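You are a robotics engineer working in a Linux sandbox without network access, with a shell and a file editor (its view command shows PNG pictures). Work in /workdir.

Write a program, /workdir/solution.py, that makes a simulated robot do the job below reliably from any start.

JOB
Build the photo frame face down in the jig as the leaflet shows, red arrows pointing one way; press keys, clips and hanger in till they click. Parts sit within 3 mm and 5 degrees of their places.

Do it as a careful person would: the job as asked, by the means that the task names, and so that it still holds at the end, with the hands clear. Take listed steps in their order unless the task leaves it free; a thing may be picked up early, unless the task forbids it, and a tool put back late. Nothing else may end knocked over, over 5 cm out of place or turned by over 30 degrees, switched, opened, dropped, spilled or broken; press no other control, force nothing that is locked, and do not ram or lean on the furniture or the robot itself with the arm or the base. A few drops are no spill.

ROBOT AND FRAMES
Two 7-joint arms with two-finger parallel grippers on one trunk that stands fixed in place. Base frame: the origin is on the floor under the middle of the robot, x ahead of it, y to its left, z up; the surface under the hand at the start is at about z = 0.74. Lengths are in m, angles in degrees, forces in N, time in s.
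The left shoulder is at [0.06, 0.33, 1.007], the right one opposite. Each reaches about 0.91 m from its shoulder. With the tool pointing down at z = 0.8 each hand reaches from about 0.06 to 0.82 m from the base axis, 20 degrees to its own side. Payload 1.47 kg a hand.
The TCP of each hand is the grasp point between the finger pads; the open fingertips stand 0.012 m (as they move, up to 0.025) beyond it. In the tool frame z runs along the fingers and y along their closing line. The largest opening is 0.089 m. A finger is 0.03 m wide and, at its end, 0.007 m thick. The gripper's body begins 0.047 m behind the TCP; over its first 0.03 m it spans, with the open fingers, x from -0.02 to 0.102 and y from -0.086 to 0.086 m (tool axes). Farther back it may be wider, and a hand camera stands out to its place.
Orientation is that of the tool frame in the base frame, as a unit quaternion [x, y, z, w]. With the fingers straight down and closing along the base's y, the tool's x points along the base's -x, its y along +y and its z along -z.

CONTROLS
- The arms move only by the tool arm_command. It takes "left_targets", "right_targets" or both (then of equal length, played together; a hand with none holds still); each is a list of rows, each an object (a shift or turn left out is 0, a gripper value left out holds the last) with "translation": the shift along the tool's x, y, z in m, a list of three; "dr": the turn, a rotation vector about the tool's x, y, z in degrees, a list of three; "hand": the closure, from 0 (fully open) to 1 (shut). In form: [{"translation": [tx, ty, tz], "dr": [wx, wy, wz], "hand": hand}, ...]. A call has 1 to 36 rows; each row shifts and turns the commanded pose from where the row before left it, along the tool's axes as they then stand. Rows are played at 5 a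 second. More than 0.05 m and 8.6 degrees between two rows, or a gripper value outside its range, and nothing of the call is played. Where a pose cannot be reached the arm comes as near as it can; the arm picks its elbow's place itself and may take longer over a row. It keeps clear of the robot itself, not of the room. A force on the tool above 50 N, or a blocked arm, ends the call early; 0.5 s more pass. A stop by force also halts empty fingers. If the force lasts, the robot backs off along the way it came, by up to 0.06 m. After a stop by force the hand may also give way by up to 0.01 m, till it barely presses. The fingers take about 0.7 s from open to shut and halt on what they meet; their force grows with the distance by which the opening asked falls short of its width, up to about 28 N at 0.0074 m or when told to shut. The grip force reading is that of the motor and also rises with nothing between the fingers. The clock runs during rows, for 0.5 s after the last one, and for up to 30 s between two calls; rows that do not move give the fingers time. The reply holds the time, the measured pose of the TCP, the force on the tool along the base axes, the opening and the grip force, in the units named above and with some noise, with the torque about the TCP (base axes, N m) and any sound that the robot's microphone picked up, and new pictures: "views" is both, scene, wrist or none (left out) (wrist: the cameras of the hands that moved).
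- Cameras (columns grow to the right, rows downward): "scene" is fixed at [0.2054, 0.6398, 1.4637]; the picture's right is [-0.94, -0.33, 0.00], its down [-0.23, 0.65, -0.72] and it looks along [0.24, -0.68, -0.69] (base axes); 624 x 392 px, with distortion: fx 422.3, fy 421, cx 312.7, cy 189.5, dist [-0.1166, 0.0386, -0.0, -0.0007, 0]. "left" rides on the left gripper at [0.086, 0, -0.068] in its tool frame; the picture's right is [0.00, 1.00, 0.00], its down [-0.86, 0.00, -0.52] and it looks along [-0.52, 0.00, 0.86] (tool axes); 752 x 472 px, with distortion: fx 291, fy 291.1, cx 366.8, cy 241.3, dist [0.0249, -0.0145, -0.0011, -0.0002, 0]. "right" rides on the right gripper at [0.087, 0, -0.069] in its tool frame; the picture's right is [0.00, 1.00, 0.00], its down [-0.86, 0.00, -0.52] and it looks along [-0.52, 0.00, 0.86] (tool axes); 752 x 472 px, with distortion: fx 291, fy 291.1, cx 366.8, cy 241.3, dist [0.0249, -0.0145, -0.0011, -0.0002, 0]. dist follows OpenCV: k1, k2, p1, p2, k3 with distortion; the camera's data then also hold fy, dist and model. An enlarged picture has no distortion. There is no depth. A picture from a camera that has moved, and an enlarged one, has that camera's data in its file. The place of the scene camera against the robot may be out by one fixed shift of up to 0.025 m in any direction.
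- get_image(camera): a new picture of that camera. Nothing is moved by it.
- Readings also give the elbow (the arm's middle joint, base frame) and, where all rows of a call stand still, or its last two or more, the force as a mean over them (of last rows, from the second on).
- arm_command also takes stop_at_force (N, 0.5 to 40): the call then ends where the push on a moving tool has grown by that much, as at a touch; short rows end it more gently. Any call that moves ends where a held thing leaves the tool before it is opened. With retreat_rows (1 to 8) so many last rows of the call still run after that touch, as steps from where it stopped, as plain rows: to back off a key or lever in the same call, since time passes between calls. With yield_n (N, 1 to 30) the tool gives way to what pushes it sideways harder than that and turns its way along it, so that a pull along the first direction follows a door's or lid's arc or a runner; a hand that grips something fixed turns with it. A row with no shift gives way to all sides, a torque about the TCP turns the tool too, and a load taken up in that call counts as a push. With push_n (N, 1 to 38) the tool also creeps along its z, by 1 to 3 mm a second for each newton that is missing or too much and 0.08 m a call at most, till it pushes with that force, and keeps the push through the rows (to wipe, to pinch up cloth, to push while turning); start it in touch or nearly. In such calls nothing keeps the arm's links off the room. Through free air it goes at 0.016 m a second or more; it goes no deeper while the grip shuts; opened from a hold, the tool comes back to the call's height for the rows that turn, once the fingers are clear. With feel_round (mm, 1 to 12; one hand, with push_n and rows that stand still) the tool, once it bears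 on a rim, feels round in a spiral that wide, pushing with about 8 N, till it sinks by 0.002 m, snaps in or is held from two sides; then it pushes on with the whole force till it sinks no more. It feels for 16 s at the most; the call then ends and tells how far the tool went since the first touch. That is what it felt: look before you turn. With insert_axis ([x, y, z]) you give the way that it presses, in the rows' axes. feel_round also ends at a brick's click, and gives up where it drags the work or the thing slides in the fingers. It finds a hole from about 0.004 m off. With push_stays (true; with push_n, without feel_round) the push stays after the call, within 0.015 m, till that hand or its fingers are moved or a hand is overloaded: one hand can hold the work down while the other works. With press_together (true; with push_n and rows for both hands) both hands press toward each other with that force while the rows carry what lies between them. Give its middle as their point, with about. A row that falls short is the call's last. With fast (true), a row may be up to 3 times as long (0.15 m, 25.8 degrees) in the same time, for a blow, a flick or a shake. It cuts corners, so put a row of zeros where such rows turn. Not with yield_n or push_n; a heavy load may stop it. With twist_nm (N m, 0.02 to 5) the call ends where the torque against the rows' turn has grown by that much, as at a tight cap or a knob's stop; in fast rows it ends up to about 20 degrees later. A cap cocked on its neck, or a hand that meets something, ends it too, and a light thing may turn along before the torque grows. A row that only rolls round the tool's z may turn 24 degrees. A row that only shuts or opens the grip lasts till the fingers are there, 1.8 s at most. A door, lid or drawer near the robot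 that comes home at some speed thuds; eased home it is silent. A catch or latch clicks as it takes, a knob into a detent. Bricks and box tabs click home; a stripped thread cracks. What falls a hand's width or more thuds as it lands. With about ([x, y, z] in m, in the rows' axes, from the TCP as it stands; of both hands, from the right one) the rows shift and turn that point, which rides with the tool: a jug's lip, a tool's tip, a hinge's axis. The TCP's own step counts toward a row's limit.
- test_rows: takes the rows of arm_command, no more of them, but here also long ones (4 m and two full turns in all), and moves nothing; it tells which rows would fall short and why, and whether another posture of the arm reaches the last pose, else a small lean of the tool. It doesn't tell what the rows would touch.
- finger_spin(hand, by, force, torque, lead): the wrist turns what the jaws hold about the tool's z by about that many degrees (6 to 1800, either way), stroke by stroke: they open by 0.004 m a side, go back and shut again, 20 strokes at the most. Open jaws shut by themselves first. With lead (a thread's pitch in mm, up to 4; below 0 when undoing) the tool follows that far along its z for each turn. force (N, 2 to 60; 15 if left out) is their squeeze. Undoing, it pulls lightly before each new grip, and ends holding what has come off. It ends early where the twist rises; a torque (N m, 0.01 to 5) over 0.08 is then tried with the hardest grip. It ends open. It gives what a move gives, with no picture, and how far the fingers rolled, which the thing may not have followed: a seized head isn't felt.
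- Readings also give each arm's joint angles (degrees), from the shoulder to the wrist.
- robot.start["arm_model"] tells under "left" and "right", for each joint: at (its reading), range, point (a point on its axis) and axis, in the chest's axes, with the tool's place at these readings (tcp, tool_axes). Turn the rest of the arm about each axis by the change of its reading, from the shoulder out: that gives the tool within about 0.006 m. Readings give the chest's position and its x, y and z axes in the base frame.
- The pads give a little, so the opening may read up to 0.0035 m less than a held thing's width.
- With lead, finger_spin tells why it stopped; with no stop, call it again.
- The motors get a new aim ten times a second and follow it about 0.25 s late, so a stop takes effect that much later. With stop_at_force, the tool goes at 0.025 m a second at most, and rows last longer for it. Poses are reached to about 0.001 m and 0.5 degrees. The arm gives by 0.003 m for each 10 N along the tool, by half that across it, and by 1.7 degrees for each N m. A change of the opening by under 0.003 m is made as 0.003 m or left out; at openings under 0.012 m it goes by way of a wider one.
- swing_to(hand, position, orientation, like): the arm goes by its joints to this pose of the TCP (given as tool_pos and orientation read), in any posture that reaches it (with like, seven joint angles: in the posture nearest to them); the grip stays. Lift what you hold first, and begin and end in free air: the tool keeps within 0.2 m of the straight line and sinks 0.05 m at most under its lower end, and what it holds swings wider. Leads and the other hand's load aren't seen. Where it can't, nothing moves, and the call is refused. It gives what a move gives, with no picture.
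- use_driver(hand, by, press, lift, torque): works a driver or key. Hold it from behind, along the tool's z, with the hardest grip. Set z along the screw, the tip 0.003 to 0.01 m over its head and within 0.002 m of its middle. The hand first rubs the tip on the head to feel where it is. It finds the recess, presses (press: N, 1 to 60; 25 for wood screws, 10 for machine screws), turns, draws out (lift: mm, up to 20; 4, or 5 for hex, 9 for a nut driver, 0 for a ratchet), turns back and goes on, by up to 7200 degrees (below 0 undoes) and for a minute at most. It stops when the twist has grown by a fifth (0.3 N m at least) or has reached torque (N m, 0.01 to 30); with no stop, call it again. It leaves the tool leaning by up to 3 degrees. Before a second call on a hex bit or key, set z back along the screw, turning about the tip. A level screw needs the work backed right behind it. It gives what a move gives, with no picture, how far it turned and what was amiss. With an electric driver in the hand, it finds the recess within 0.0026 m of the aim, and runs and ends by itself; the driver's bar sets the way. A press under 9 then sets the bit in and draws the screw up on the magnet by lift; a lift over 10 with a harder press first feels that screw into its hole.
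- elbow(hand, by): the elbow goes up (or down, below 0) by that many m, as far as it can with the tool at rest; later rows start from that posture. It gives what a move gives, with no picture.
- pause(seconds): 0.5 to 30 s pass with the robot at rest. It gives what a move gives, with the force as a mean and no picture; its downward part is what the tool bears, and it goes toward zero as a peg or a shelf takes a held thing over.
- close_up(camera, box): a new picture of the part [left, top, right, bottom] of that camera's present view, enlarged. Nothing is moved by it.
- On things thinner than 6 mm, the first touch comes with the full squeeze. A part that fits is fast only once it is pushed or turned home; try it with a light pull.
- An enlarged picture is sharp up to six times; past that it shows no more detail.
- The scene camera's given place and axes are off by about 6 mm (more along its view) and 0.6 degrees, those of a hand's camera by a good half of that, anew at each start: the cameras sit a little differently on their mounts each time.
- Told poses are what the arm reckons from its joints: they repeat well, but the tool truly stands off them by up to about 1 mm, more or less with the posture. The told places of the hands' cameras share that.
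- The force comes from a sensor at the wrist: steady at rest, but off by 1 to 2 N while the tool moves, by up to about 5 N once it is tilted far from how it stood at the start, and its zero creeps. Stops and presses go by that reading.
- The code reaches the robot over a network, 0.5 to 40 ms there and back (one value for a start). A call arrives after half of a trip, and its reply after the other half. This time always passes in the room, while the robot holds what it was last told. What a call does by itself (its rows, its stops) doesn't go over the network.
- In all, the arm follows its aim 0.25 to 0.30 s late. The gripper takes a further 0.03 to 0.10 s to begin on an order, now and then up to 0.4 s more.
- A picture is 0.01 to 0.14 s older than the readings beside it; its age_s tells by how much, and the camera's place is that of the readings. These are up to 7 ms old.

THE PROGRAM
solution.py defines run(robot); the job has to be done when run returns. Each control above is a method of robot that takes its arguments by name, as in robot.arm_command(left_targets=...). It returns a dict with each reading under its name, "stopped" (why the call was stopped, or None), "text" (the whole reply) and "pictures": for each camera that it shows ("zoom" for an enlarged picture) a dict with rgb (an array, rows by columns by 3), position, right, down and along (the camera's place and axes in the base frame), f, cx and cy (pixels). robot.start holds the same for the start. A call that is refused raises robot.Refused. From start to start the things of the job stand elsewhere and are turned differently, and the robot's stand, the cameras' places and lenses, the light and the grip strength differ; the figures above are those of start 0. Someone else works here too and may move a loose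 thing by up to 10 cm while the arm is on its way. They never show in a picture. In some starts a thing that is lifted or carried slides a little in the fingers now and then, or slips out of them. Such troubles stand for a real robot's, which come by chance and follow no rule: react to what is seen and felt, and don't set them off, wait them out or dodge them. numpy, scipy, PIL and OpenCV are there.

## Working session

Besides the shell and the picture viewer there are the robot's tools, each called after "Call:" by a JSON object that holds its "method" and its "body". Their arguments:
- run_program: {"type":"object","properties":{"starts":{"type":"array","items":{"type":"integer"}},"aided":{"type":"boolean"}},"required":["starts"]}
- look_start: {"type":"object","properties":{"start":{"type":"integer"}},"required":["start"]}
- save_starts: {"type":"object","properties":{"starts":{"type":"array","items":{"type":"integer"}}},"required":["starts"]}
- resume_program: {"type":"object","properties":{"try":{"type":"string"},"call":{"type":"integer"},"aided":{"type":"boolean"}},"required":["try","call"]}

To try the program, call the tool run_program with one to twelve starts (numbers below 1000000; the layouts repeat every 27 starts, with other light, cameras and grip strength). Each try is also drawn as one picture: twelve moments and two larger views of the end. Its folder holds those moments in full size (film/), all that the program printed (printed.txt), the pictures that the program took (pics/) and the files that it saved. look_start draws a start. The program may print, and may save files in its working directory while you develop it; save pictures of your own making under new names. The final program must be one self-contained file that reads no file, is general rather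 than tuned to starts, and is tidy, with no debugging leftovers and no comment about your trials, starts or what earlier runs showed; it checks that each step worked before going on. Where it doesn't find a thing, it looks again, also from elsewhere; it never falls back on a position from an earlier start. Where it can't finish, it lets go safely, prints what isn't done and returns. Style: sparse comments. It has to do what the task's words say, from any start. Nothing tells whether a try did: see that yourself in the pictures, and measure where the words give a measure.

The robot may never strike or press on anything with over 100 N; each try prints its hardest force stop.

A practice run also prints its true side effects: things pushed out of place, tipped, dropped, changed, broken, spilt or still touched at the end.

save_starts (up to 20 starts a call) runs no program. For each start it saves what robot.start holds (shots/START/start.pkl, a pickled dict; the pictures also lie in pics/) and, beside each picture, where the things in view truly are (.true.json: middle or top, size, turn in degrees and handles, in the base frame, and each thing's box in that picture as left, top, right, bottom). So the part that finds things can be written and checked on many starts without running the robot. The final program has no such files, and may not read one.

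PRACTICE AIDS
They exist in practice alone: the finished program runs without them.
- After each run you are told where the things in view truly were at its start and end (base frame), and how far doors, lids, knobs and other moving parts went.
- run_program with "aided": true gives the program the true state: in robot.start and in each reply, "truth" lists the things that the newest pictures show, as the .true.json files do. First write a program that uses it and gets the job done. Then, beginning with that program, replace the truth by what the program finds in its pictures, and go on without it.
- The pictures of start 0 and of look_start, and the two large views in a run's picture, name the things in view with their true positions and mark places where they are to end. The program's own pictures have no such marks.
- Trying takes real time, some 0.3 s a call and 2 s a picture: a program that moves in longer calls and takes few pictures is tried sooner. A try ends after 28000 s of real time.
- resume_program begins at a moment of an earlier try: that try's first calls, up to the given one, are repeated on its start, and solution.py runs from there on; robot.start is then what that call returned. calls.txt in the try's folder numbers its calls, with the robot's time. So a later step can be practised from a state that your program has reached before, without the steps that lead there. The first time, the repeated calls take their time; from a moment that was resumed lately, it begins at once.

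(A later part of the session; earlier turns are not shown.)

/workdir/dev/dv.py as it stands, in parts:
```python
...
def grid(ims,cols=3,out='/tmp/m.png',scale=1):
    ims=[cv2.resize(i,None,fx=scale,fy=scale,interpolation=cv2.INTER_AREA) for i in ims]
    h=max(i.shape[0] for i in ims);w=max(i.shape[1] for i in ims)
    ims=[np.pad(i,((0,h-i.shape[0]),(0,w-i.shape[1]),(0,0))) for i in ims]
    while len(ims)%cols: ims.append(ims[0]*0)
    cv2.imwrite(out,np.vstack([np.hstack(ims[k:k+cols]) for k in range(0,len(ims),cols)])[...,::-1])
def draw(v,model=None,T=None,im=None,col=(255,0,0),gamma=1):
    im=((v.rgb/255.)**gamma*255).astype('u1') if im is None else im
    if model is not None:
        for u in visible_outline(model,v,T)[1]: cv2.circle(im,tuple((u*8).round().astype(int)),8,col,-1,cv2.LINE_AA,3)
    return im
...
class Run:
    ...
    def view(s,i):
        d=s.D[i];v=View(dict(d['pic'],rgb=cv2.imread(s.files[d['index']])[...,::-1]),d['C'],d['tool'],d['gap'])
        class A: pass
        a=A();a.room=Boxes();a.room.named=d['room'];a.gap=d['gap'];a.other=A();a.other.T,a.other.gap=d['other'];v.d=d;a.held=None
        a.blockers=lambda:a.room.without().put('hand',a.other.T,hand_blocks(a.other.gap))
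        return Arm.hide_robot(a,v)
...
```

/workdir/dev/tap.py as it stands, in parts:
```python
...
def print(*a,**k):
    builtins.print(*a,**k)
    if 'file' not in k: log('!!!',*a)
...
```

```bash
cd /workdir && cat src/h_hands.py src/e_grasp.py
```

```text
# ---------------------------------------------------------------- taking, passing and putting down

def lowest(T, points):
    return apply(T, points)[:, 2].min()


def reaches(view, P, *millimetres):
    return [max(2, r * view.pixels_per_mm(P)) for r in millimetres]


def around(T, radius):
    return [T] + [shifted(T, [x, y, 0]) for x, y in arc(radius, span=(0, 300), count=6)]


def refit(model, views, T, sigma, P, frame=None, widest=2.5):
    """Fit a model that is known to lie within a few mm of T, at the scale of the views at the point P."""
    steps = reaches(views[-1], P, *widest * np.array([1, 0.7, 0.45, 0.25, 0.15, 0.08]))
    if len(views) == 1 and frame is None:
        sigma = (*sigma[:2], 0.05, *sigma[3:])
    return fit(model, views, T, sigma, steps, frame, slack=0.15, within=max(1.3, 0.15 * views[-1].pixels_per_mm(P)))


class Hands(Bench):
    def two_views(self, arm, hover, then, gap, P, span):
        """Arrive at hover by way of a second viewpoint; gives a view of the point P from each."""
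        views = []
        arm.tried.append(then[0])
        for way in np.array([-EX, EY, -EY]) @ hover[:3, :3].T:
            if way[2] > -0.6 and not views:
                try:
                    arm.travel(shifted(hover, 0.05 * np.r_[way[:2], max(way[2], 0.2)]), [hover] + then, gap)
                except NoWay:
                    continue
                arm.rest()
                views.append(arm.zoom(P, span))
        arm.travel(hover, then, gap)
        arm.rest()
        return views + [arm.zoom(P, span)]

    def shut_on(self, arm, kind, width):
        arm.set_gap(0, 4)
        least, most = (0.0012, 0.05) if width is None else (width - 0.0022, width + 0.0025)
        if not least < arm.gap < most:
            raise Failed(f"the fingers did not close on the {kind.name}")

    def let_go(self, arm, spare=0.006):
        arm.held = None
        arm.set_gap(min(arm.gap + spare, OPEN))
        arm.withdraw(-arm.T[:3, 2] * 0.016)

    def rise(self, arm):
        arm.follow([arm.aloft(arm.aim, EZ, arm.gap, 0.005)], step=0.012)

    def close_in(self, arm, T):
        """Move the open fingers along their length to T, stopping at a touch."""
        near = backed(T, 0.024)
        arm.follow([near], step=0.015)
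        arm.settle(near)
        if arm.touch(T[:3, 2] * 0.024, 3.5, 0.002):
            if (T[:3, 3] - arm.T[:3, 3]) @ T[:3, 2] > 0.0026:
                arm.hindered.append(T)
                raise Failed("the fingers met something on their way")
            T = shifted(T, T[:3, 2] * ((arm.T[:3, 3] - T[:3, 3]) @ T[:3, 2] - 0.0006))
        arm.settle(T, tries=2)

    def pick(self, part, grasp, rough=False):
        arm, kind = grasp.arm, part.kind
        self.use(arm)
        self.forget(part)
        self.last_seen = part.centre
        T = part.T @ grasp.G
        hover = arm.aloft(T, -T[:3, 2], grasp.opening, 0.055)
        views = self.two_views(arm, hover, [T], grasp.opening, part.centre, 0.02 + kind.size.max())
        seen, score = refit(kind.model, views, part.T, (2, 2, 1.2, 1, 1, 1.5), part.centre)
        for T in around(part.T, 0.0013):
            if score < 0.93:
                rival = refit(kind.model, views, T, (1, 1, 0.8, 1, 1, 1.5), part.centre, widest=1.3)
                seen, score = best_of([(seen, score), rival])
        if score < 0.55:
            raise Failed(f"the {kind.name} is not where it was")
        self.close_in(arm, seen @ grasp.G)
        self.shut_on(arm, kind, None if rough else grasp.width)
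        self.take_hold(arm, kind, seen, grasp)
        arm.touch(EZ * 0.009, 15, 0.0006)
        self.rise(arm)
        arm.check_hold()

    def take_hold(self, arm, kind, seen, grasp):
        """The pads centre the part between them; along them it stays as it was seen."""
        miss = apply(inv(arm.T), (seen @ grasp.G)[:3, 3]) * [1, 0, 1]
        arm.held, arm.in_hand = kind, shifted(inv(grasp.G), miss)

    def look_in_hand(self, arm):
        """See whether the part has slid in the fingers."""
        arm.check_hold()
        kind = arm.held
        centre = apply(arm.in_hand, kind.middle)
        view = arm.zoom(apply(arm.T, centre), 0.012 + kind.size.max() * (1 if kind in SMALL else 2))
        view.blockers = view.blockers.only("own")
        expected, P = view.tool @ arm.in_hand, apply(view.tool, centre)
        if kind in RAILS:
            frame, sigma, widest, good, leeway = view.tool, (2, 0.1, 1.5, 0.4, 3, 0.4), 2.5, 0.86, 0.015
            starts = [turned(shifted(expected, expected[:3, 0] * d * MM), turn(frame[:3, 1], pitch), P)
                      for d in sorted(range(-80, 81, 5), key=abs) for pitch in (0, -5, 5, -10, 10)]
        else:
            frame, sigma, widest, good, leeway = axes(view.tool[:3, 1], P - view.eye), (0.6, 0.1, 0.1, 0.4, 1.5, 0.4), 1.2, 0.75, 0.0018
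            starts = [shifted(expected, frame[:, 0] * d * MM) for d in (0, -2, 2, -4, 4)]
        T, score = expected, 0
        for start in starts:
            slid, rival = refit(kind.model, [view], start, sigma, P, frame, widest)
            if rival > score + (0.03 if kind in RAILS else 0.12):
                T, score = slid, rival
            if score > good:
                break
        if score > 0.35:
            arm.in_hand = inv(view.tool) @ T
        if score < good - 0.4 or norm(apply(T, kind.middle) - P) > leeway:
            raise Failed(f"the {kind.name} has slid in the fingers")

    def set_down(self, arm):
        """Lay what the hand holds on a free patch of the mat, within easy reach of both arms."""
        self.use(arm)
        kind, G = arm.held, inv(arm.in_hand)
        attitude = np.eye(3) if G[2, 2] < -0.7 else downward(0) @ arm.in_hand[:3, :3]
        things = self.room.without("ground")
        berth, spare = (0.035, 0.024) if kind in SMALL else (0.018, 0.008)
        spots = [apply(self.J, [x * MM, y * MM, 0]) for x in range(-135, 106, 30) for y in range(-385, 386, 35)]
        facing = heading(arm.T[:, 0]) - heading(attitude @ G[:3, 0])

        def cost(P):
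            patch = P + arc(0.03 + kind.size.max() / 3) @ np.eye(2, 3)
            unseen = not np.any([view.shows(view.project(patch)) for view in self.surveys], 0).all()
            return max(norm(P - a.shoulder) for a in self.arms) + 2 * max(0.38 - P[0], 0) + 0.3 * unseen
        for P in sorted(spots, key=cost):
            for yaw in sorted(range(0, 360, 45), key=lambda a: abs(wrap(a - facing))):
                S = pose(turn(EZ, yaw) @ attitude, P)
                T = raised(S @ G, P[2] - lowest(S @ G, arm.outline(arm.gap)))
                points = apply(T @ arm.in_hand, kind.skin[::7])
                if things.distance(points).min() < berth or hand_room(things, T, arm.gap + spare) < 0.003:
                    continue
                try:
                    arm.travel(arm.aloft(T, EZ, arm.gap), [T])
                except NoWay:
                    continue
                arm.follow([raised(T, 0.025)])
                arm.touch(-EZ * 0.028, 2.5, 0.0015)
                self.last_seen = points.mean(0)
                self.let_go(arm, spare)
                return self.rise(arm)
        raise NoWay(f"no free place for the {kind.name}")

    def meeting(self, give, take):
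        """The part's pose in the air over the jig at which one hand can give it and the other take it."""
        a, b = give.G[:3, 2], take.G[:3, 2]
        across = unit(a - b) * -give.arm.side
        down = a + b if norm(a + b) > 0.1 else take.G[:3, 0]
        upright = axes(across, across * (across @ down) - down).T
        fingers = apply(take.G, EZ * fingertip(take.width))
        rolls = (0, -20, 20, -40) if norm(a + b) > 0.6 else range(-150, 181, 30)
        best = (np.inf, None)
        for roll, yaw, tip in sorted(itertools.product(rolls, (0, 25, -25), (0, 20, -20)), key=lambda r: abs(r[0]) / 3 + abs(r[1]) + abs(r[2])):
            R = turn(EZ, yaw) @ turn(EX, tip) @ turn(EY, roll) @ upright
            S = pose(R, self.J[:3, 3] + EX * np.clip(0.48 - self.J[0, 3], -0.04, 0.04) - R @ fingers)
            bottom = min(min(lowest(S @ g.G, hand_skin(g.opening)), backed(S @ g.G, 0.25)[2, 3] - 0.09) for g in (give, take))
            S = raised(S, self.J[2, 3] + 0.07 - bottom)
            postures = [g.arm.posture_for([S @ g.G, backed(S @ g.G, 0.06)]) for g in (give, take)]
            if any(q is None or not g.arm.links_clear(q) for g, q in zip((give, take), postures)):
                continue
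            apart = cdist(give.arm.balls(postures[0]), take.arm.balls(postures[1])) - Arm.BERTHS - Arm.BERTHS[:, None]
            cost = give.arm.strain(postures[0]) + take.arm.strain(postures[1]) + 3 * (S[2, 3] - self.J[2, 3] - 0.08)
            if apart.min() > 0.02 and cost < best[0]:
                best = (cost, S)
            if best[0] < 0.3:
                break
        return best[1]

    def hand_over(self, give, take, S):
        giver, taker, kind = give.arm, take.arm, give.arm.held
        giver.travel(S @ give.G, [backed(S @ give.G, 0.06)])
        giver.rest()
        giver.check_hold()
        S = self.jig_by[taker] @ inv(self.jig_by[giver]) @ giver.T @ giver.in_hand
        P = apply(S, kind.middle)
        views = self.two_views(taker, backed(S @ take.G, 0.05), [S @ take.G], take.opening, P, 0.025 + kind.size.max())
        model = kind.model if kind is HANGER else Solid(kind.solid.pieces)
        frame = axes(taker.T[:3, 1], P - views[-1].eye)
        seen, score = refit(model, views, S, (1.5, 1.5, 0.3, 1, 1, 1), P, frame, 3)
        if score < 0.55:
            seen, score = best_of(refit(model, views, shifted(S @ at(yaw=a), giver.T[:3, 2] * d), (1, 1, 0.3, 1, 1, 2), P, frame, 1.5)
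                                  for a in (0, -8, 8, -16, 16) for d in (0, -0.002, 0.002))
        if score < 0.55:
            raise Failed(f"the {kind.name} is not seen in the {giver.name} hand")
        try:
            self.close_in(taker, seen @ take.G)
            self.shut_on(taker, kind, take.width)
        except Failed:
            self.let_go(taker)
            taker.follow([backed(taker.aim, 0.04)])
            raise
        self.take_hold(taker, kind, seen, take)
        self.let_go(giver)
        giver.follow([backed(giver.aim, 0.045)])
        self.use(taker)
        taker.check_hold()

    # ---- choosing how to take a part

    def direct_grasp(self, part, place, grips, margin=0.0015):
        """A grasp in which the part can be both lifted and put in its place."""
        kind, others = part.kind, self.room.without(part)
        goal = raised(self.J @ place, 0.007 * (kind is KEY))
        options = [(g, T) for T in [part.T @ twin for twin in part.twins] if T[2, 2] > 0.45
                   for g in grasps(self.arms, kind, grips, -EZ, [(T, others), (goal, others)], margin)[:1]]
        if options:
            grasp, part.T = max(options, key=lambda option: option[0].worth)
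            return grasp

    def handover_grasps(self, part, place):
        """Grasps for one hand to lift the part and the other to take it over, and where they meet."""
        kind, others = part.kind, self.room.without(part)
        goal = raised(self.J @ place, 0.0054 * (kind is KEY))
        for giver in self.arms_for(part.centre):
            pairs = []
            for take in grasps([giver.other], kind, kind.grips[:1], -EZ, [(goal, others)])[:3]:
                for T in [part.T @ twin for twin in part.twins]:
                    crowded = others.without()
                    for gap in (take.width, take.opening):
                        crowded.put(gap, T @ take.G, [P + 0.002 * np.sign(P - P.mean(0)) for P in hand_blocks(gap)])
                    pairs += [(give, take, T) for give in grasps([giver], kind, kind.grips, -T[2, :3], [(T, crowded)])[:3]]
            for give, take, T in sorted(pairs, key=lambda pair: -pair[0].worth - pair[1].worth)[:8]:
                S = self.meeting(give, take)
                if S is not None:
                    part.T = T
                    return give, take, S

    def take(self, part, place):
        """Get the part into a hand that can put it in its place; gives that arm, or None if it was only moved."""
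        kind, scenes = part.kind, [(part.T, self.room.without(part))]
        grasp = self.direct_grasp(part, place, kind.grips[:2], 0.003) or self.direct_grasp(part, place, kind.grips[:2])
        if grasp:
            self.pick(part, grasp)
            return grasp.arm
        plan = kind in SMALL and part.T[2, 2] < 0.9 and self.handover_grasps(part, place)
        if plan:
            self.pick(part, plan[0])
            self.hand_over(*plan)
            return plan[1].arm
        for grips in (kind.grips, rough_grips(kind, part.T)):
            for grasp in grasps(self.arms, kind, grips, -part.T[2, :3], scenes)[:1]:
                self.pick(part, grasp, rough=True)
                return self.set_down(grasp.arm)
        raise Failed(f"no way to take the {kind.name}")
# ---------------------------------------------------------------- ways to hold a part

SPARE = 0.0055


class Grasp:
    """The tool's pose G in the part's frame, with the width between the pads."""

    def __init__(self, G, width, worth, arm=None):
        self.G, self.width, self.worth, self.arm = G, width, worth, arm
        self.opening = width + SPARE


def pad_places(kind, grip, R):
    """Places of the TCP, with the tool's axes R, at which the pads bear on the grip; and their worth."""
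    patch, body = (grip.patch - grip.centre) @ R, (kind.skin - grip.centre) @ R
    proud = body[np.abs(body[:, 1]) > grip.width / 2 + 0.00035]
    reach = np.abs(patch[:, 0]).max() + HALF_FINGER
    step, in_sight, standoff = (0.001, -0.006, 0.001) if kind in SMALL else (0.005, 0, 0.0022)
    places, worths = [np.zeros((0, 3))], [np.zeros(0)]
    for x in np.arange(-(reach // step), reach // step + 1) * step:
        inside = HALF_FINGER - np.abs(patch[:, 0] - x)
        if inside.max() < 0.002:
            continue
        under = patch[inside > 0, 2]
        stop = proud[np.abs(proud[:, 0] - x) < HALF_FINGER + 0.0018, 2].min(initial=1) - standoff
        tips = np.arange(min(stop, under.max() + 0.004), under.min() + 0.002, -0.0006)
        depth = np.minimum(inside, tips[:, None] - patch[:, 2])
        held = ramp(depth, 0, 0.002) + 1e-9
        weight = held / held.sum(1, keepdims=True)
        spread = np.sqrt(np.abs(weight @ norm(patch) ** 2 - norm(weight @ patch) ** 2))
        worths.append(grip.worth + 1.5 * ramp(depth.max(1), 0.001, 0.005) + 0.4 * held.mean(1)
                      + 0.5 * ramp(spread, 0, 0.006) - 8 * abs(x - in_sight))
        places.append(grip.centre + (x * EX + np.outer(tips - fingertip(grip.width), EZ)) @ R.T)
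    order = np.argsort(-np.concatenate(worths), kind="stable")
    return np.vstack(places)[order], np.concatenate(worths)[order]


def best_grasp(kind, grip, R, scenes, margin):
    """The best grasp with the tool's axes R that keeps clear in all scenes: (part's pose, obstacles)."""
    places, worths = pad_places(kind, grip, R)
    wide, thick = 0.015 + margin, (grip.width + SPARE) / 2 + 0.006 + margin
    soles = np.array([[x, side * y, fingertip(grip.width)] for x in np.linspace(-wide, wide, 7)
                      for y in np.linspace(grip.width / 2, thick, 3) for side in (1, -1)]) @ R.T
    refused = np.full((1, 3), np.inf)
    for i in range(0, np.sum(worths > 0.7), 100):
        points = (places[i:i + 100, None] + soles).reshape(-1, 3)
        free = np.all([boxes.distance(apply(T, points), 0.002) > 0.0009 for T, boxes in scenes], 0)
        for k in i + np.flatnonzero(free.reshape(-1, len(soles)).all(1)):
            if norm(refused - places[k]).min() > 0.002 and worths[k] > 0.7:
                grasp = Grasp(pose(R, places[k]), grip.width, worths[k])
                if all(hand_room(boxes, T @ grasp.G, gap) > 0.0005 for T, boxes in scenes for gap in (grasp.opening, grip.width)):
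                    return grasp
                refused = np.vstack([refused, places[k]])
                if len(refused) > 30:
                    return None
    return None


def grasps(arms, kind, grips, down, scenes, margin=0.0015):
    """Grasps from about the direction down (part's frame) that an arm can take in all scenes, best first."""
    found, ideal = [], 0
    for lean in sorted(range(-40, 41, 10), key=abs):
        if found and max(g.worth for g in found) > ideal - 0.012 * abs(lean) - 0.25:
            break
        for grip, flip in itertools.product(grips, (1, -1)):
            if abs(grip.axis @ down) > 0.72:
                continue
            R = axes(flip * grip.axis, down - grip.axis * (grip.axis @ down)) @ turn(EY, lean)
            slope = min(-(T[:3, :3] @ R)[2, 2] for T, _ in scenes)
            grasp = best_grasp(kind, grip, R, scenes, margin) if slope > 0.64 else None
            for arm in [a for a in arms if grasp and a.reluctance(scenes[0][0] @ grasp.G) < np.inf]:
                postures = [arm.posture_for([T @ grasp.G, backed(T @ grasp.G, 0.06), raised(T @ grasp.G, 0.06)]) for T, _ in scenes]
                if all(q is not None and arm.links_clear(q) for q in postures):
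                    cost = 0.012 * abs(lean) + 1 - slope + 0.5 * sum(map(arm.strain, postures)) + arm.reluctance(scenes[0][0] @ grasp.G)
                    found.append(Grasp(grasp.G, grip.width, grasp.worth - cost, arm))
                    ideal = max(ideal, grasp.worth)
    return sorted(found, key=lambda g: -g.worth)


def rough_grips(kind, T):
    """Level grips on the whole part, whatever faces they meet."""
    points = np.vstack([kind.solid.points, kind.skin[::len(kind.skin) // 150]])
    grips = [Grip(turn(EZ, yaw)[:, 0] @ T[:3, :3], points) for yaw in range(0, 180, 15)]
    for grip, before, after in zip(grips, np.roll(grips, 1), np.roll(grips, -1)):
        grip.worth = -15 * grip.width - 60 * abs(before.width - after.width)
    return [grip for grip in grips if grip.width < 0.05]
```

```bash
cd /workdir && cat src/d_parts.py; grep -n '!!!' runs/030_start185/log.txt
```

```text
# ---------------------------------------------------------------- the kit (sizes in mm)

def at(x=0, y=0, z=0, yaw=0):
    return pose(turn(EZ, yaw), np.array([x, y, z]) * MM)


def arc(radius, centre=(0, 0), span=(0, 330), count=12):
    a = np.radians(np.linspace(*span, count))
    return np.column_stack([np.cos(a), np.sin(a)]) * radius + centre


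def level(outline, z):
    return ring(np.column_stack([outline, np.full(len(outline), z)]) * MM)


def oblong(x, y):
    return np.array([[x[0], y[0]], [x[1], y[0]], [x[1], y[1]], [x[0], y[1]]], float)


def rounded(x, y, z, radius):
    spans = np.array([x, y, z], float)
    return np.vstack([block(*(spans + np.outer(1 - keep, [radius, -radius]))) for keep in np.eye(3)])


def pin(radius, length, x=0):
    return np.vstack([prism(arc(radius, (x, 0)), 1 - length, 0), prism(arc(radius / 2, (x, 0)), -length, -1)])


def quarters(P):
    return [P * [i, j, 1] for i in (1, -1) for j in (1, -1)]


def surface(P, step):
    points = []
    for a, b, c in P[ConvexHull(P).simplices]:
        n = int(np.ceil(max(norm(b - a), norm(c - a), norm(c - b)) / step))
        u, v = np.array([(i, j) for i in range(n + 1) for j in range(n + 1 - i)]).T[:, :, None] / n
        points.append(a + u * (b - a) + v * (c - a))
    points = np.vstack(points)
    return np.vstack([P, points[np.unique(np.round(points / step), axis=0, return_index=True)[1]]])


class Grip:
    """A way to close on the points P along an axis; patch is what the pads can bear on."""

    def __init__(self, axis, P, worth=0.0):
        self.axis, self.width, self.worth = axis, np.ptp(P @ axis), worth
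        self.patch = P - np.outer(P @ axis - (P @ axis).min() - self.width / 2, axis)
        self.centre = self.patch.mean(0)


def faces(axis, x, y, z, worth=0.0):
    """The grip on those two faces of a block that lie across the axis."""
    grip = Grip(axis, block(x, y, z), worth)
    grip.patch = skin(grip.patch.round(7), max(0.001, np.ptp(grip.patch) / 60))
    return grip


class Kind:
    """A kind of part; twins are the turns that leave it looking the same."""

    def __init__(self, name, pieces, grips=(), twins=(), shade=None, edges=None, boxes=None):
        self.name, self.grips, self.shade = name, grips, shade
        self.solid = Solid(pieces, shade)
        self.model = self.solid if edges is None else Wire(np.vstack(edges), shade)
        self.rim = None if edges is None else edges[0][:, 0, :2] / MM
        self.boxes = boxes or pieces
        self.twins = [np.eye(4)] + [pose(turn(axis, 180)) for axis in twins]
        self.middle = (self.solid.points.min(0) + self.solid.points.max(0)) / 2
        self.size = np.ptp(self.solid.points, axis=0)
        self.skin = np.vstack([surface(P, 0.003 if edges else 0.001) for P in self.solid.pieces])


def rail_kind(name, half):
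    def strip(y, z):
        return prism([(s * (half - 18 + v), v) for v in y for s in (1, -1)], *z)
    along, across = np.array([[1, 1], [-1, 1]]) / np.sqrt(2)
    notch = np.array([-3.33 * along, -5.3 * along + 8.2 * across, 5.3 * along + 8.2 * across, 3.33 * along])
    end = np.vstack([(half - 30, -12), notch + (half - 15, 3), (half, 18)])
    pieces = [strip((-6, 18), (0, 20)), strip((-12, -6), (4, 20)), strip((-18, -12), (7, 12))]
    return Kind(name, pieces, [faces(EY, (31 - half, half - 31), (-12, 18), (12.5, 20))],
                edges=[level(np.vstack([end, end[::-1] * [-1, 1]]), 20), level(arc(1.9, (0, -3)), 20)],
                boxes=pieces[1:] + [strip((y, y + 8), (0, 20)) for y in (-6, 2, 10)])


def sheet_kind(name, thickness, arrow=None, holes=(), shade=None):
    edges = [oblong((-76, 76), (-51, 51))] + [arc(1.85, hole) for hole in holes]
    if arrow is not None:
        edges.append([(arrow + 8, 0), (arrow - 8, 8), (arrow - 8, -8)])
    kind = Kind(name, [block((-76, 76), (-51, 51), (0, thickness))], twins=[EZ] if arrow is None else [],
                shade=shade, edges=[level(e, thickness) for e in edges])
    kind.arrow = arrow
    return kind


def landmarks(segments):
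    """Holes count threefold, as no other edge can be taken for theirs."""
    holes = segments[norm(segments[:, 0] - segments[:, 1]) < 0.0012]
    return Wire(np.vstack([segments, holes, holes]))


LONG_RAIL, SHORT_RAIL = rail_kind("long rail", 107), rail_kind("short rail", 82)
GLASS, PHOTO = sheet_kind("glass", 2, shade="clear"), sheet_kind("photo", 2, 55)
BACK = sheet_kind("back", 3.5, 23, [(50.5, 18), (50.5, -18)])
KEY = Kind("key", [prism([(0, 2.85), (0, -2.85), (x, 4.83), (x, -4.83)], -5.85, 5.85) for x in (7.9, -7.9)],
           [faces(EX, (-7.9, 7.9), (-4.83, 4.83), (-5.85, 5.85), 0.1),
            faces(EY, (-7.9, 7.9), (-4.83, 4.83), (-5.85, 5.85), -0.1)], [EX, EY, EZ], "dark")
KEY.grips[1].patch = KEY.grips[1].patch[np.abs(KEY.grips[1].patch[:, 0]) > 0.0075]
CLIP = Kind("clip", [prism(np.vstack([arc(np.array([5.35, 4.6]), (0, -1.4), (180, 360), 9),
                                      arc(np.array([4.15, 3.6]), (0, 16.6), (0, 180), 9)]), 0, 2),
                     rounded((-2.47, 2.47), (-4.9, 8.95), (1.5, 9.9), 0.5), pin(1.7, 7)],
            [faces(EX, (-2.47, 2.47), (-4.5, 8.5), (2.5, 9.5), 0.1), faces(EY, (-2, 2), (-4.9, 8.95), (2.5, 9.5)),
             faces(EY, (-0.3, 0.3), (-1.7, 1.7), (-6, -0.5), 0.1), faces(EX, (-1.7, 1.7), (-0.3, 0.3), (-6, -0.5)),
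             faces(EY, (-1.5, 1.5), (-6, 20.2), (0, 2)), faces(EX, (-5.3, 5.3), (-2, 2), (0, 2), -0.3)], shade="dark")
HANGER = Kind("hanger", [block((-23, 23), (-4.5, 4.5), (0, 0.8)), rounded((-12, 12), (-4, 4), (0.3, 6.9), 0.6),
                         pin(1.6, 3, 18), pin(1.6, 3, -18)],
              [faces(EY, (-11.5, 11.5), (-4, 4), (1.2, 6.4), 0.2), faces(EX, (-12, 12), (-3.5, 3.5), (1.2, 6.4)),
               faces(EX, (-23, 23), (-4.5, 4.5), (0, 0.8)), faces(EY, (-23, 23), (-4.5, 4.5), (0, 0.8))], [EZ], "brass")
RAILS, SHEETS, SMALL = (LONG_RAIL, SHORT_RAIL), (GLASS, PHOTO, BACK), (KEY, CLIP, HANGER)

# Places in the jig's frame (on the mat under its middle, x along its arrow), in the leaflet's order.
RAIL_PLACES = [(LONG_RAIL, at(0, -64, 10, 180)), (LONG_RAIL, at(0, 64, 10, 0)),
               (SHORT_RAIL, at(89, 0, 10, -90)), (SHORT_RAIL, at(-89, 0, 10, 90))]
KEY_PLACES = [(KEY, at(92 * i, 67 * j, 24, -45 * i * j)) for i in (1, -1) for j in (-1, 1)]
SHEET_PLACES = [(GLASS, at(z=22)), (PHOTO, at(z=24)), (BACK, at(z=26))]
CLIP_PLACES = [(CLIP, T @ at(0, -3, 20, 180)) for _, T in RAIL_PLACES]
HANGER_PLACES = [(HANGER, at(50.5, 0, 29.5, 90))]
FRAME_EDGES = landmarks(np.vstack([apply(T, kind.model.segments) for kind, T in RAIL_PLACES]))
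BACK_MARKS = landmarks(apply(SHEET_PLACES[2][1], BACK.model.segments[4:]))

JIG_BLOCKS = quarters(block((107.35, 117.4), (50.3, 92.4), (10, 22))) + quarters(block((75.3, 107.4), (82.35, 92.4), (10, 22)))
JIG_EDGES = Wire(np.vstack(quarters(np.array([
    [[110.4, 50.3, 22], [110.4, 82, 22]], [[117.4, 50.3, 22], [117.4, 92.4, 22]], [[107.35, 50.3, 19], [107.35, 82, 19]],
    [[110.4, 50.3, 22], [117.4, 50.3, 22]], [[75.3, 85.4, 22], [107, 85.4, 22]], [[75.3, 92.4, 22], [117.4, 92.4, 22]],
    [[75.3, 82.35, 19], [107, 82.35, 19]], [[75.3, 85.4, 22], [75.3, 92.4, 22]]]) * MM)))
MAT = (-180, 150), (-430, 430)
JIG_PLATE = (-132, 132), (-97, 97)
HOLDERS = [((-164, -116), (-319, -135.5)), ((-152, -128), (-410, -350))]
RESTS = {GLASS: at(85, -215, 25, 90), PHOTO: at(-45, -215, 25, 90), BACK: at(25, -370, 25, 0)}
GROUND = [block((-700, 900), (-1500, 1500), (-200, -8.5)), block(*MAT, (-50, 0))]
BARS = [apply(T, block((25 * s, 34.5 * s), (-21.5, 21.5), (-27, 0))) for T in RESTS.values() for s in (1, -1)]
FIXTURES = ([block(*JIG_PLATE, (-20, 10))] + JIG_BLOCKS + [block(*holder, (-20, 10)) for holder in HOLDERS]
            + quarters(block((132, 143), (70, 108), (-20, 10))) + quarters(block((105, 143), (97, 108), (-20, 10))) + BARS)
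STORES = {kind: np.array([x, y, 5]) * MM for kind, (x, y) in {
    LONG_RAIL: (0, 270), SHORT_RAIL: (0, 270), KEY: (-100, 250), GLASS: (85, -215), PHOTO: (-45, -215),
    BACK: (25, -370), CLIP: (-110, -230), HANGER: (-110, -350)}.items()}
120:!!! Looking again: the short rail slipped out.
175:!!! Stopped: no short rail is to be seen.
176:!!! Not done: short rail 4, key 1, key 2, key 3, key 4, glass, photo, back, clip 1, clip 2, clip 3, clip 4, hanger.
177:!!! calls 563 pics 129 t 1054 cpu 139 real 1102
```

```bash
cd /workdir && sed -n 100,177p runs/030_start185/log.txt | cut -c1-220; ls runs/030_start185; cat dev/dv.py
```

```text
 # 237 l  [5] [538.7 -81.6 806.3] [1.2, -0.5, -0.8] 0.03 stopped in row 6 (left hand): the force on the tool changed by as much as was asked
 wiggle [ 0.1 -0.4 -2.4] [-1.4  1.3  0.2]
 # 239 l  [6] [538.9 -81.8 796.9] [-0.2, -0.3, -0.2] 0.03 stopped in row 11 (left hand): the force on the tool changed by as much as was asked
< put_rail True 0.3s
> gather #242 short rail 1 [  0. 270.   5.]
> direct_grasp #242 <short rail [ 56. 308.  11.] up [ 0.   -0.01  1.  ] > T[-89.   0.  10.] [<<run_path>.Grip object at 0x7f4181ffc690>] 0.003
< direct_grasp <G left w30.0 1.81 z[ 0.  0. -1.] in[ 0.    3.   38.67]> 0.1s
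> pick #242 <short rail [ 56. 308.  11.] up [ 0.   -0.01  1.  ] > <G left w30.0 1.81 z[ 0.  0. -1.] in[ 0.    3.   38.67]>
 fit27 short rail [v51 v52] 0.99 [-0.11  0.03 -0.38] [ 0.4  -0.27  0.01] 
 # 254 l  [3.5] [500.5 229.4 788. ] [1.4, -0.4, -0.1] 0.0359 
 shut 0.03 [ 0.1 -0.5  3.8]
 # 256 l  [15] [500.5 229.7 797.5] [1.3, -0.5, -0.7] 0.03 
> put_rail #257 left T[-89.   0.  10.]
 fit28 marks [v53 v54] 0.92 [0.49 0.69 0.68] [-0.   -0.01  0.06] 
 fit29 marks [v53 v54] 0.93 [-1.06  0.69  0.7 ] [-0.   -0.01  0.08] 
 fit30 marks [v53 v54] 0.93 [-0.29 -0.68  0.69] [-0.   -0.01  0.07] 
 fit31 marks [v53 v54] 0.91 [ 1.26 -0.67  0.67] [-0.   -0.01  0.05] 
 fit32 marks [v53 v54] 0.61 [0.36 0.7  0.66] [-0.   -0.    0.04] 
 fit33 marks [v53 v54] 0.69 [ 1.32 -0.88 -0.95] [0.01 0.01 0.28] 
 fit34 marks [v53 v54] 0.75 [ 0.2  -0.87 -0.08] [0.   0.   0.59] 
!!! Looking again: the short rail slipped out.
> gather #263 short rail 1 [-89.   2.  14.]
 # 264 l  [] [354.4 -80.5 845.8] [1.3, -0.3, 0.3] 0.0 stopped in row 1 (left hand): the held thing left the tool
 # 267 l swing_to [] [ 299.5  500.  1019.8] [1.5, -0.2, 0.2] 0.0 
 > inspect_flat #271 [-90.  -4.  18.] [long rail short rail]
 > inspect_flat #295 [-202.  263.    7.] [long rail short rail]
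  # 300 l swing_to [] [173.4 126.6 961.5] [1.4, -0.4, 0.5] 0.0887 
  > inspect_flat #303 [-250.  265.   12.] [long rail short rail]
 < inspect_flat None 5.6s
 > inspect_flat #320 [  29. -429.    6.] [long rail short rail]
  > inspect_flat #327 [ -80. -428.    8.] [long rail short rail]
 < inspect_flat None 5.2s
 # 342 l swing_to [] [ 210.8  467.8 1005. ] [1.2, -0.6, 0.1] 0.0887 
 > inspect_flat #345 [-143.  584.    8.] [long rail short rail]
  > inspect_flat #351 [-171.  579.    5.] [long rail short rail]
 < inspect_flat None 5.1s
 > inspect_flat #364 [-112.    6.    6.] [long rail short rail]
  # 374 r swing_to [] [165.1   2.4 888.2] [-0.6, -0.4, 0.5] 0.0887 
 < inspect_flat None 3.2s
 # 379 r swing_to [] [ 233.7 -450.3  957.2] [0.0, -0.6, 1.1] 0.0887 
 # 385 l swing_to [] [350.3 157.3 991.9] [0.6, -0.4, -0.3] 0.0887 
 # 393 l swing_to [] [ 299.2  500.3 1020.2] [1.5, -0.4, -0.1] 0.0887 
 > inspect_flat #397 [ 54. -85.   7.] [long rail short rail]
  > inspect_flat #403 [  -1. -103.   13.] [long rail short rail]
 < inspect_flat None 4.5s
 # 412 l swing_to [] [ 245.1  290.4 1009.9] [1.1, -0.8, 0.1] 0.0887 
 > inspect_flat #415 [-242.  403.   -2.] [long rail short rail]
  # 417 l swing_to [] [237.6 384.7 959. ] [1.5, -0.1, 0.3] 0.0887 
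  # 422 l swing_to [] [177.5 229.4 951.2] [1.2, -1.3, 0.9] 0.0887 
  > inspect_flat #425 [-242.  441.  -11.] [long rail short rail]
   # 427 l swing_to [] [268.5 324.4 949.5] [1.3, -1.2, 0.5] 0.0887 
  < inspect_flat None 3.2s
 < inspect_flat None 6.3s
 # 436 l swing_to [] [ 300.   500.4 1020.1] [1.8, -0.7, 0.2] 0.0887 
 > inspect_flat #440 [  37. -430.   20.] [long rail short rail]
 > inspect_flat #455 [289. 697.   4.] [long rail short rail]
 < inspect_flat None 3.1s
 > inspect_flat #462 [328. 648.   5.] [long rail short rail]
 > inspect_flat #464 [337. 688.  10.] [long rail short rail]
 > inspect_flat #467 [-116.   11.    9.] [long rail short rail]
 # 476 r swing_to [] [ 300.1 -499.9 1020.2] [0.0, -0.5, 0.3] 0.0887 
 > inspect_flat #480 [-29.  87.  11.] [long rail short rail]
 > inspect_flat #496 [-240. -328.    9.] [long rail short rail]
 # 510 l swing_to [] [239.6 470.8 949.6] [1.0, -0.3, 0.0] 0.0887 
 > inspect_flat #513 [-248.  336.   18.] [long rail short rail]
  # 518 l swing_to [] [132.7 177.5 967.9] [0.8, -1.1, 0.8] 0.0887 
  > inspect_flat #521 [-259.  392.   17.] [long rail short rail]
   # 523 l swing_to [] [225.5 246.8 978.2] [1.3, -0.8, 0.7] 0.0887 
   # 528 l swing_to [] [145.1 195.7 955.5] [0.6, -1.4, 1.3] 0.0887 
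  < inspect_flat None 3.7s
 < inspect_flat None 6.4s
 > inspect_flat #535 [124.   1.  11.] [long rail short rail]
  # 537 l swing_to [] [ 299.6  500.  1019.7] [1.3, -0.6, 0.7] 0.0887 
 > inspect_flat #552 [-171.  584.    5.] [long rail short rail]
< gather None 112.7s
!!! Stopped: no short rail is to be seen.
!!! Not done: short rail 4, key 1, key 2, key 3, key 4, glass, photo, back, clip 1, clip 2, clip 3, clip 4, hanger.
!!! calls 563 pics 129 t 1054 cpu 139 real 1102
calls.txt
d.pkl
f.pkl
film
film.png
log.txt
pics
printed.txt
solution.py
import sys,pickle;sys.path.insert(0,'/workdir/dev')
from lib import *
from scipy.optimize import least_squares
np.set_printoptions(precision=2,suppress=True,linewidth=200)
def mk(d):
    v=View.__new__(View);v.blockers=None;v.__dict__.update(d);return v
def load(run):
    J,D=pickle.load(open(f'/workdir/runs/{run}/d.pkl','rb'));return J,[mk(d) for d in D]
def grid(ims,cols=3,out='/tmp/m.png',scale=1):
    ims=[cv2.resize(i,None,fx=scale,fy=scale,interpolation=cv2.INTER_AREA) for i in ims]
    h=max(i.shape[0] for i in ims);w=max(i.shape[1] for i in ims)
    ims=[np.pad(i,((0,h-i.shape[0]),(0,w-i.shape[1]),(0,0))) for i in ims]
    while len(ims)%cols: ims.append(ims[0]*0)
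    cv2.imwrite(out,np.vstack([np.hstack(ims[k:k+cols]) for k in range(0,len(ims),cols)])[...,::-1])
def draw(v,model=None,T=None,im=None,col=(255,0,0),gamma=1):
    im=((v.rgb/255.)**gamma*255).astype('u1') if im is None else im
    if model is not None:
        for u in visible_outline(model,v,T)[1]: cv2.circle(im,tuple((u*8).round().astype(int)),8,col,-1,cv2.LINE_AA,3)
    return im
def rect(v,O,a,b,ra,rb,ppm,tick=5,gamma=.8):
    A,B=np.meshgrid(np.arange(ra[0],ra[1],1/ppm),np.arange(rb[0],rb[1],1/ppm))
    im=sample(v.rgb,v.project(O+(A[...,None]*np.array(a)+B[...,None]*np.array(b))*MM));im=((im/255.)**gamma*255).astype('u1')
    o=im.copy()
    for t in range(int(np.ceil(ra[0]/tick))*tick,int(ra[1]),tick):
        x=int(round((t-ra[0])*ppm));cv2.line(o,(x,0),(x,2000),(0,255,255),1)
    for t in range(int(np.ceil(rb[0]/tick))*tick,int(rb[1]),tick):
        x=int(round((t-rb[0])*ppm));cv2.line(o,(0,x),(2000,x),(0,255,255),1)
    im=cv2.addWeighted(im,.75,o,.25,0)
    for t in range(int(np.ceil(ra[0]/tick/2))*tick*2,int(ra[1]),tick*2): cv2.putText(im,str(t),(int((t-ra[0])*ppm)+1,11),0,.4,(255,0,0),1)
    for t in range(int(np.ceil(rb[0]/tick/2))*tick*2,int(rb[1]),tick*2): cv2.putText(im,str(t),(0,int((t-rb[0])*ppm)-1),0,.4,(255,0,0),1)
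    return im
def se3(x): return pose(expm(np.radians(x[3:6])),np.array(x[:3])*MM)
def pfit(make,x0,views,solid,reaches=(25,15,8,5,3,2),shade=None,prior=.3):
    x0=np.array(x0,float);n0=len(x0);x=np.r_[x0,np.zeros(2*len(views))]
    for reach in reaches:
        G=make(x[:n0]);W=np.vstack(G) if solid else np.reshape(G,(-1,3));O=[]
        for k,v in enumerate(views):
            sh=v.C[:3,:2]@x[n0+2*k:n0+2*k+2]*MM;uv=v.project(W+sh)
            if solid:
                E=[];o=0;H=[]
                for P in G:
                    h=cv2.convexHull(uv[o:o+len(P)].astype('f4'),returnPoints=False)[:,0]+o;o+=len(P);E+=list(zip(h,np.roll(h,-1)));H.append(uv[h])
                E=np.array(E)
            else: E=np.arange(len(W)).reshape(-1,2)
            l=norm(uv[E[:,1]]-uv[E[:,0]])+1e-9;e=np.cumsum(l);at=np.arange(2,e[-1],5);j=np.searchsorted(e,at);s=(1-(e[j]-at)/l[j])[:,None]
            a,b=E[j].T;d=unit(uv[b]-uv[a]);n=np.c_[d[:,1],-d[:,0]];u=v.project(W[a]+s*(W[b]-W[a])+sh);ok=v.shows(u)
            if solid:
                for h in H:
                    d=np.roll(h,-1,0)-h;N=np.c_[d[:,1],-d[:,0]];ok&=((u+1.5*n)@N.T-np.sum(h*N,1)).max(1)>0
            if not ok.any(): continue
            o,st=find_edges(v,u[ok],n[ok],reach,shade);O.append((k,v,a[ok],b[ok],s[ok],u[ok]+o[:,None]*n[ok],n[ok],st))
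        def f(x):
            G=make(x[:n0]);W=np.vstack(G) if solid else np.reshape(G,(-1,3))
            return np.concatenate([np.sum((v.project(W[a]+s*(W[b]-W[a])+v.C[:3,:2]@x[n0+2*k:n0+2*k+2]*MM)-o)*n,1)*st for k,v,a,b,s,o,n,st in O]+[np.tile(x[n0:]*1.0,60),(x[:n0]-x0)*prior])
        r=least_squares(f,x,loss='cauchy',f_scale=max(reach/4,.6),max_nfev=15);x=r.x
    print('med',np.median(abs(r.fun)).round(2),'shifts',abs(x[n0:]).max().round(2));return x[:n0]
import glob
class Run:
    def __init__(s,name):
        s.dir=glob.glob(f'/workdir/runs/{name}')[-1];s.name=s.dir.split('/')[-1];s.extra,s.D,s.true=pickle.load(open(s.dir+'/d.pkl','rb'))
        s.files=sorted((f for f in glob.glob(s.dir+'/pics/*.png') if '/000_' not in f),key=lambda f:int(f.split('/')[-1].split('_')[0]))
    def view(s,i):
        d=s.D[i];v=View(dict(d['pic'],rgb=cv2.imread(s.files[d['index']])[...,::-1]),d['C'],d['tool'],d['gap'])
        class A: pass
        a=A();a.room=Boxes();a.room.named=d['room'];a.gap=d['gap'];a.other=A();a.other.T,a.other.gap=d['other'];v.d=d;a.held=None
        a.blockers=lambda:a.room.without().put('hand',a.other.T,hand_blocks(a.other.gap))
        return Arm.hide_robot(a,v)
    def tagged(s,tag): return [i for i,d in enumerate(s.D) if d.get('tag')==tag]
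def runs(pat): return [Run(f.split('/')[-1]) for f in sorted(glob.glob('/workdir/runs/'+pat))]
KINDS={k.name:k for k in RAILS+SHEETS+SMALL}
def getfit(r,n):
    if not hasattr(r,'F'): r.F=pickle.load(open(r.dir+'/f.pkl','rb'));r.byi={d['index']:i for i,d in enumerate(r.D)}
    m,vi,bl,T,S,sc=r.F[n];model=KINDS[m].model if isinstance(m,str) else Wire(m);vs=[r.view(r.byi[i]) for i in vi]
    for v,b in zip(vs,bl): v.blockers=Boxes();v.blockers.named=b
    return model,vs,T,S,sc
def showfit(r,n,gamma=.6):
    model,vs,T,S,sc=getfit(r,n);return [draw(v,model,S,draw(v,model,T,col=(0,255,255),gamma=gamma)) for v in vs]
class FakeRobot:
    class Refused(Exception): pass
    def __init__(s,n=0): s.start=pickle.load(open(f'/workdir/shots/{n}/start.pkl','rb'))
def bench(n,J=None):
    b=Builder(FakeRobot(n))
    for a in b.arms:
        T=pose(downward(-a.side*60),[0.3,a.side*0.5,TABLE_TOP+.28]);a.q=a.postures(T)[0];a.T=a.aim=T
    if J is not None:
        b.J=J;b.jig_by={a:J for a in b.arms};b.fence(J@at(200,0,-7));b.use(b.arms[0]);b.located=True
    return b
def jig_of(n):
    from truth import truth
    g=[t for t in truth(n) if t['name']=='small glass pane'][0]['centre'];return pose(None,[g[0]-.085,g[1]+.215,.7485])
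def kinematic():
    def follow(s,path,gap=None,**k):
        q=s.rehearse(s.q,[s.aim]+list(path))
        if q is None: raise NoWay('sim short')
        s.q=q;s.T=s.aim=path[-1]
        if gap is not None: s.gap=gap
    Arm.follow=lambda s,path,gap=None,step=0,**k:follow(s,path,gap)
    Arm.rest=lambda s,*a:None
    def swing_to(r,hand,position,like,orientation):
        return {hand+'_tool_pos':position,hand+'_orientation':orientation,hand+'_joint angles':like,hand+'_wrist_force':[0,0,0],hand+'_wrist_torque':[0,0,0],hand+'_finger_gap':r.arms[hand].gap,'stopped':None}
    FakeRobot.swing_to=swing_to;Arm.share=Arm.read
def kbench(n):
    kinematic();b=bench(n,jig_of(n));b.arms[0].robot.arms={a.name:a for a in b.arms};return b
```

```bash
cd /workdir && cat dev/tap.py; cat > dev/t2.py <<'E'
from dv import *
r=Run('030_start185')
for i,d in enumerate(r.D):
    if 50<i<66: print(i,d['index'],d.get('tag'),d['C'][:3,3],list(d.keys()) if i==51 else '')
grid([draw(r.view(i)) for i in range(55,61)],3,scale=.7)
E
python3 dev/t2.py
```

```text
import pickle,time,traceback,builtins
np.set_printoptions(precision=2,suppress=True,linewidth=200)
LOG=open('log.txt','w');DATA=[];TRUE={};FITS=[];B=[None];CAP=[3800];DEPTH=[0];T0=time.time()
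def log(*a): print(' '*DEPTH[0]+' '.join(map(str,a)),file=LOG,flush=True)
def print(*a,**k):
    builtins.print(*a,**k)
    if 'file' not in k: log('!!!',*a)
NAMES={'key':'bow tie key','clip':'back clip','hanger':'toothed brass hanger','long rail':'long frame rail','short rail':'short frame rail','glass':'small glass pane','photo':'mounted photo','back':'photo back'}
class Tap:
    n=0;pics=0;t=0;push=None
    def __init__(s,r): s.r=r
    def __getattr__(s,k):
        f=getattr(s.r,k)
        if k in('start','Refused'): return f
        def g(**a):
            if Tap.t>CAP[0]: raise RuntimeError('practice time cap')
            o=f(**a);Tap.n+=1;Tap.t=o.get('time',Tap.t)
            if k in('get_image','close_up'): Tap.pics+=1;TRUE[Tap.pics-1]=o.get('truth')
            t=[l for l in o['text'].split('\n') if not any(l.startswith(k) for k in('left_','right_','chest','time','left joints','right joints','stops so far'))]
            h='left' if 'left_targets' in a or a.get('hand')=='left' else 'right'
            if Tap.push is not None: Tap.push.append(o[h+'_wrist_force'])
            x={q:a[q] for q in('stop_at_force','push_n','feel_round') if q in a}
            if k=='swing_to' or (x or t) and k=='arm_command' or k=='pause' and any('heard' in l for l in t):
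                log('#',Tap.n,h[0],k if k!='arm_command' else '',list(x.values()),np.array(o[h+'_tool_pos'])*1000,o[h+'_wrist_force'],o[h+'_finger_gap'],'|'.join(t).split('; the commanded')[0][:230])
            return o
        return g
_vo=Arm.view_of
def view_of(self,pic):
    v=_vo(self,pic);v.index=Tap.pics-1;v.arm=self.name;v.call=Tap.n
    DATA.append(dict(index=v.index,arm=self.name,call=Tap.n,C=v.C,tool=v.tool,gap=self.gap,other=(self.other.T,self.other.gap),room={str(k):b for k,b in self.room.named.items()},pic={k:pic.get(k) for k in('f','fy','cx','cy','dist') if pic.get(k) is not None}))
    return v
Arm.view_of=view_of
def rel(P): return (apply(inv(B[0].J),P)*1000).round() if B[0] and B[0].J is not None else P
def terr(kind,T):
    l=[t for t in TRUE.get(Tap.pics-1) or [] if t['name']==NAMES[kind.name]]
    if not l: return ''
    t=min(l,key=lambda t:norm(apply(T,kind.middle)-t['centre']))
    return f"err {((apply(T,kind.middle)-t['centre'])*1000).round(1)} tilt {np.degrees(np.arccos(np.clip(T[2,2],-1,1))):.0f}/{t['tilt']} yaw {heading(T[:,0]):.0f}/{t['yaw']}"
def show(x):
    if isinstance(x,(Arm,Kind)): return x.name
    if isinstance(x,Part): return f"<{x.kind.name} {rel(x.centre)} up {x.T[2,:3]} {terr(x.kind,x.T)}>"
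    if isinstance(x,Grasp): return f"<G {x.arm.name} w{x.width*1000:.1f} {x.worth:.2f} z{x.G[:3,2]} in{inv(x.G)[:3,3]*1000}>"
    if isinstance(x,Pinch): return f"<pinch {x.inward} {x.pitch} {x.flip} {x.edge*1000}>"
    if isinstance(x,View): return f"v{x.index}"
    if isinstance(x,np.ndarray): return str(rel(x)) if x.shape==(3,) else f"T{(x[:3,3]*1000).round()}" if x.shape==(4,4) else ''
    if isinstance(x,dict): return str(len(x))
    if isinstance(x,(list,tuple)): return '['+' '.join(map(show,x))+']'
    return f'{x:.4g}' if isinstance(x,float) else str(x)
def trace(cls,*names):
    for name in names:
        def w(self,*a,_f=getattr(cls,name),_n=name,**k):
            log(f'> {_n} #{Tap.n}',*map(show,a));DEPTH[0]+=1;t=time.process_time()
            try: r=_f(self,*a,**k)
            finally: DEPTH[0]-=1
            if r is not None or time.process_time()-t>3: log(f'< {_n}',show(r),f'{time.process_time()-t:.1f}s')
            return r
        setattr(cls,name,w)
_refit=refit
def refit(model,views,T,sigma,P,frame=None,*a,**k):
    S,sc=_refit(model,views,T,sigma,P,frame,*a,**k);kind=next((k for k in RAILS+SHEETS+SMALL if k.model is model or getattr(model,"pieces",0) is k.solid.pieces or isinstance(model,Solid) and np.array_equal(model.points,k.solid.points)),None);F=np.eye(3) if frame is None else frame[:3,:3]
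    FITS.append((kind.name if kind else model.segments,[v.index for v in views],[{str(k):b for k,b in v.blockers.named.items()} for v in views],T,S,sc))
    if len(FITS)<2 or FITS[-2][1]!=FITS[-1][1] or sc>.6: log(f'fit{len(FITS)-1}',kind.name if kind else 'marks',show(views),f'{sc:.2f}',(apply(S@inv(T),P)-P)@F*1000,np.degrees(logm(S@inv(T)))@F,terr(kind,S) if kind else '')
    return S,sc
trace(Builder,*[n for n in 'locate inspect_small inspect_flat gather pick hand_over set_down direct_grasp handover_grasps put_rail put_small press_key draw_key plan_pinch take_sheet put_sheet lay_down seat_sheet sweep_rail misplaced'.split() if hasattr(Builder,n)])
trace(Arm,'calibrate')
_wg=Arm.wiggle
def wiggle(self,*a):
    p=self.T[:3,3];_wg(self,*a);log('wiggle',(self.T[:3,3]-p)*1000,self.force)
Arm.wiggle=wiggle
_ph=Arm.push_home
def push_home(self,*a):
    Tap.push=[];p=self.T[:3,3];r=_ph(self,*a);l=max(Tap.push,key=lambda f:f[2],default=None);Tap.push=None;log('push',r,l,(self.T[:3,3]-p)*1000,self.force);return r
Arm.push_home=push_home
_shut=Builder.shut_on
def shut_on(self,arm,*a):
    try: _shut(self,arm,*a)
    finally: log('shut',arm.gap,arm.force)
Builder.shut_on=shut_on
_peck=Builder.peck
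def peck(self,arm,T,entry):
    self.PT=T;self.PL=[]
    try: r=_peck(self,arm,T,entry)
    finally: log('pecks',arm.held.name,arm.name,len(self.PL),*self.PL)
    return r
Builder.peck=peck
_dab=Builder.dab
def dab(self,arm,*a):
    r=_dab(self,arm,*a);self.PL.append(((arm.T-self.PT)[:3,3]*1000).round(1));return r
Builder.dab=dab
_fh=Builder.feel_heights
def feel_heights(self,*a,**k):
    r=_fh(self,*a,**k);log('heights',self.active.name,r*1000,'lean %.0f'%np.degrees(np.arccos(min(1,-self.active.T[2,2]))));return r
Builder.feel_heights=feel_heights
_init=Builder.__init__
def init(self,r): _init(self,r);B[0]=self
Builder.__init__=init
def dump(extra=None): pickle.dump((extra,DATA,TRUE),open('d.pkl','wb'));pickle.dump(FITS,open('f.pkl','wb'))
_run=run
def run(robot):
    for n in('left','right'):
        if n not in robot.start['pictures']: robot.start['pictures'][n]=Tap(robot).get_image(camera=n)['pictures'][n]
    try: _run(Tap(robot))
    except Exception: log(traceback.format_exc());builtins.print(traceback.format_exc()[-500:])
    finally: dump(B[0].J);print(f'calls {Tap.n} pics {Tap.pics} t {Tap.t:.0f} cpu {time.process_time():.0f} real {time.time()-T0:.0f}')
51 51 None [0.54 0.24 0.92] ['index', 'arm', 'call', 'C', 'tool', 'gap', 'other', 'room', 'pic']
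52 52 None [0.59 0.25 0.91] 
53 53 None [ 0.36 -0.04  0.92] 
54 54 None [0.36 0.01 0.91] 
55 55 None [ 0.36 -0.08  1.1 ] 
56 56 None [ 0.36 -0.09  1.07] 
57 57 None [ 0.34 -0.26  1.01] 
58 58 None [0.44 0.09 1.09] 
59 59 None [ 0.31 -0.3   1.09] 
60 60 None [ 0.59 -0.06  1.09] 
61 61 None [ 0.6  -0.31  1.09] 
62 62 None [0.29 0.24 1.09] 
63 63 None [0.24 0.18 1.06] 
64 64 None [0.07 0.16 1.  ] 
65 65 None [0.2  0.18 1.06] 
```

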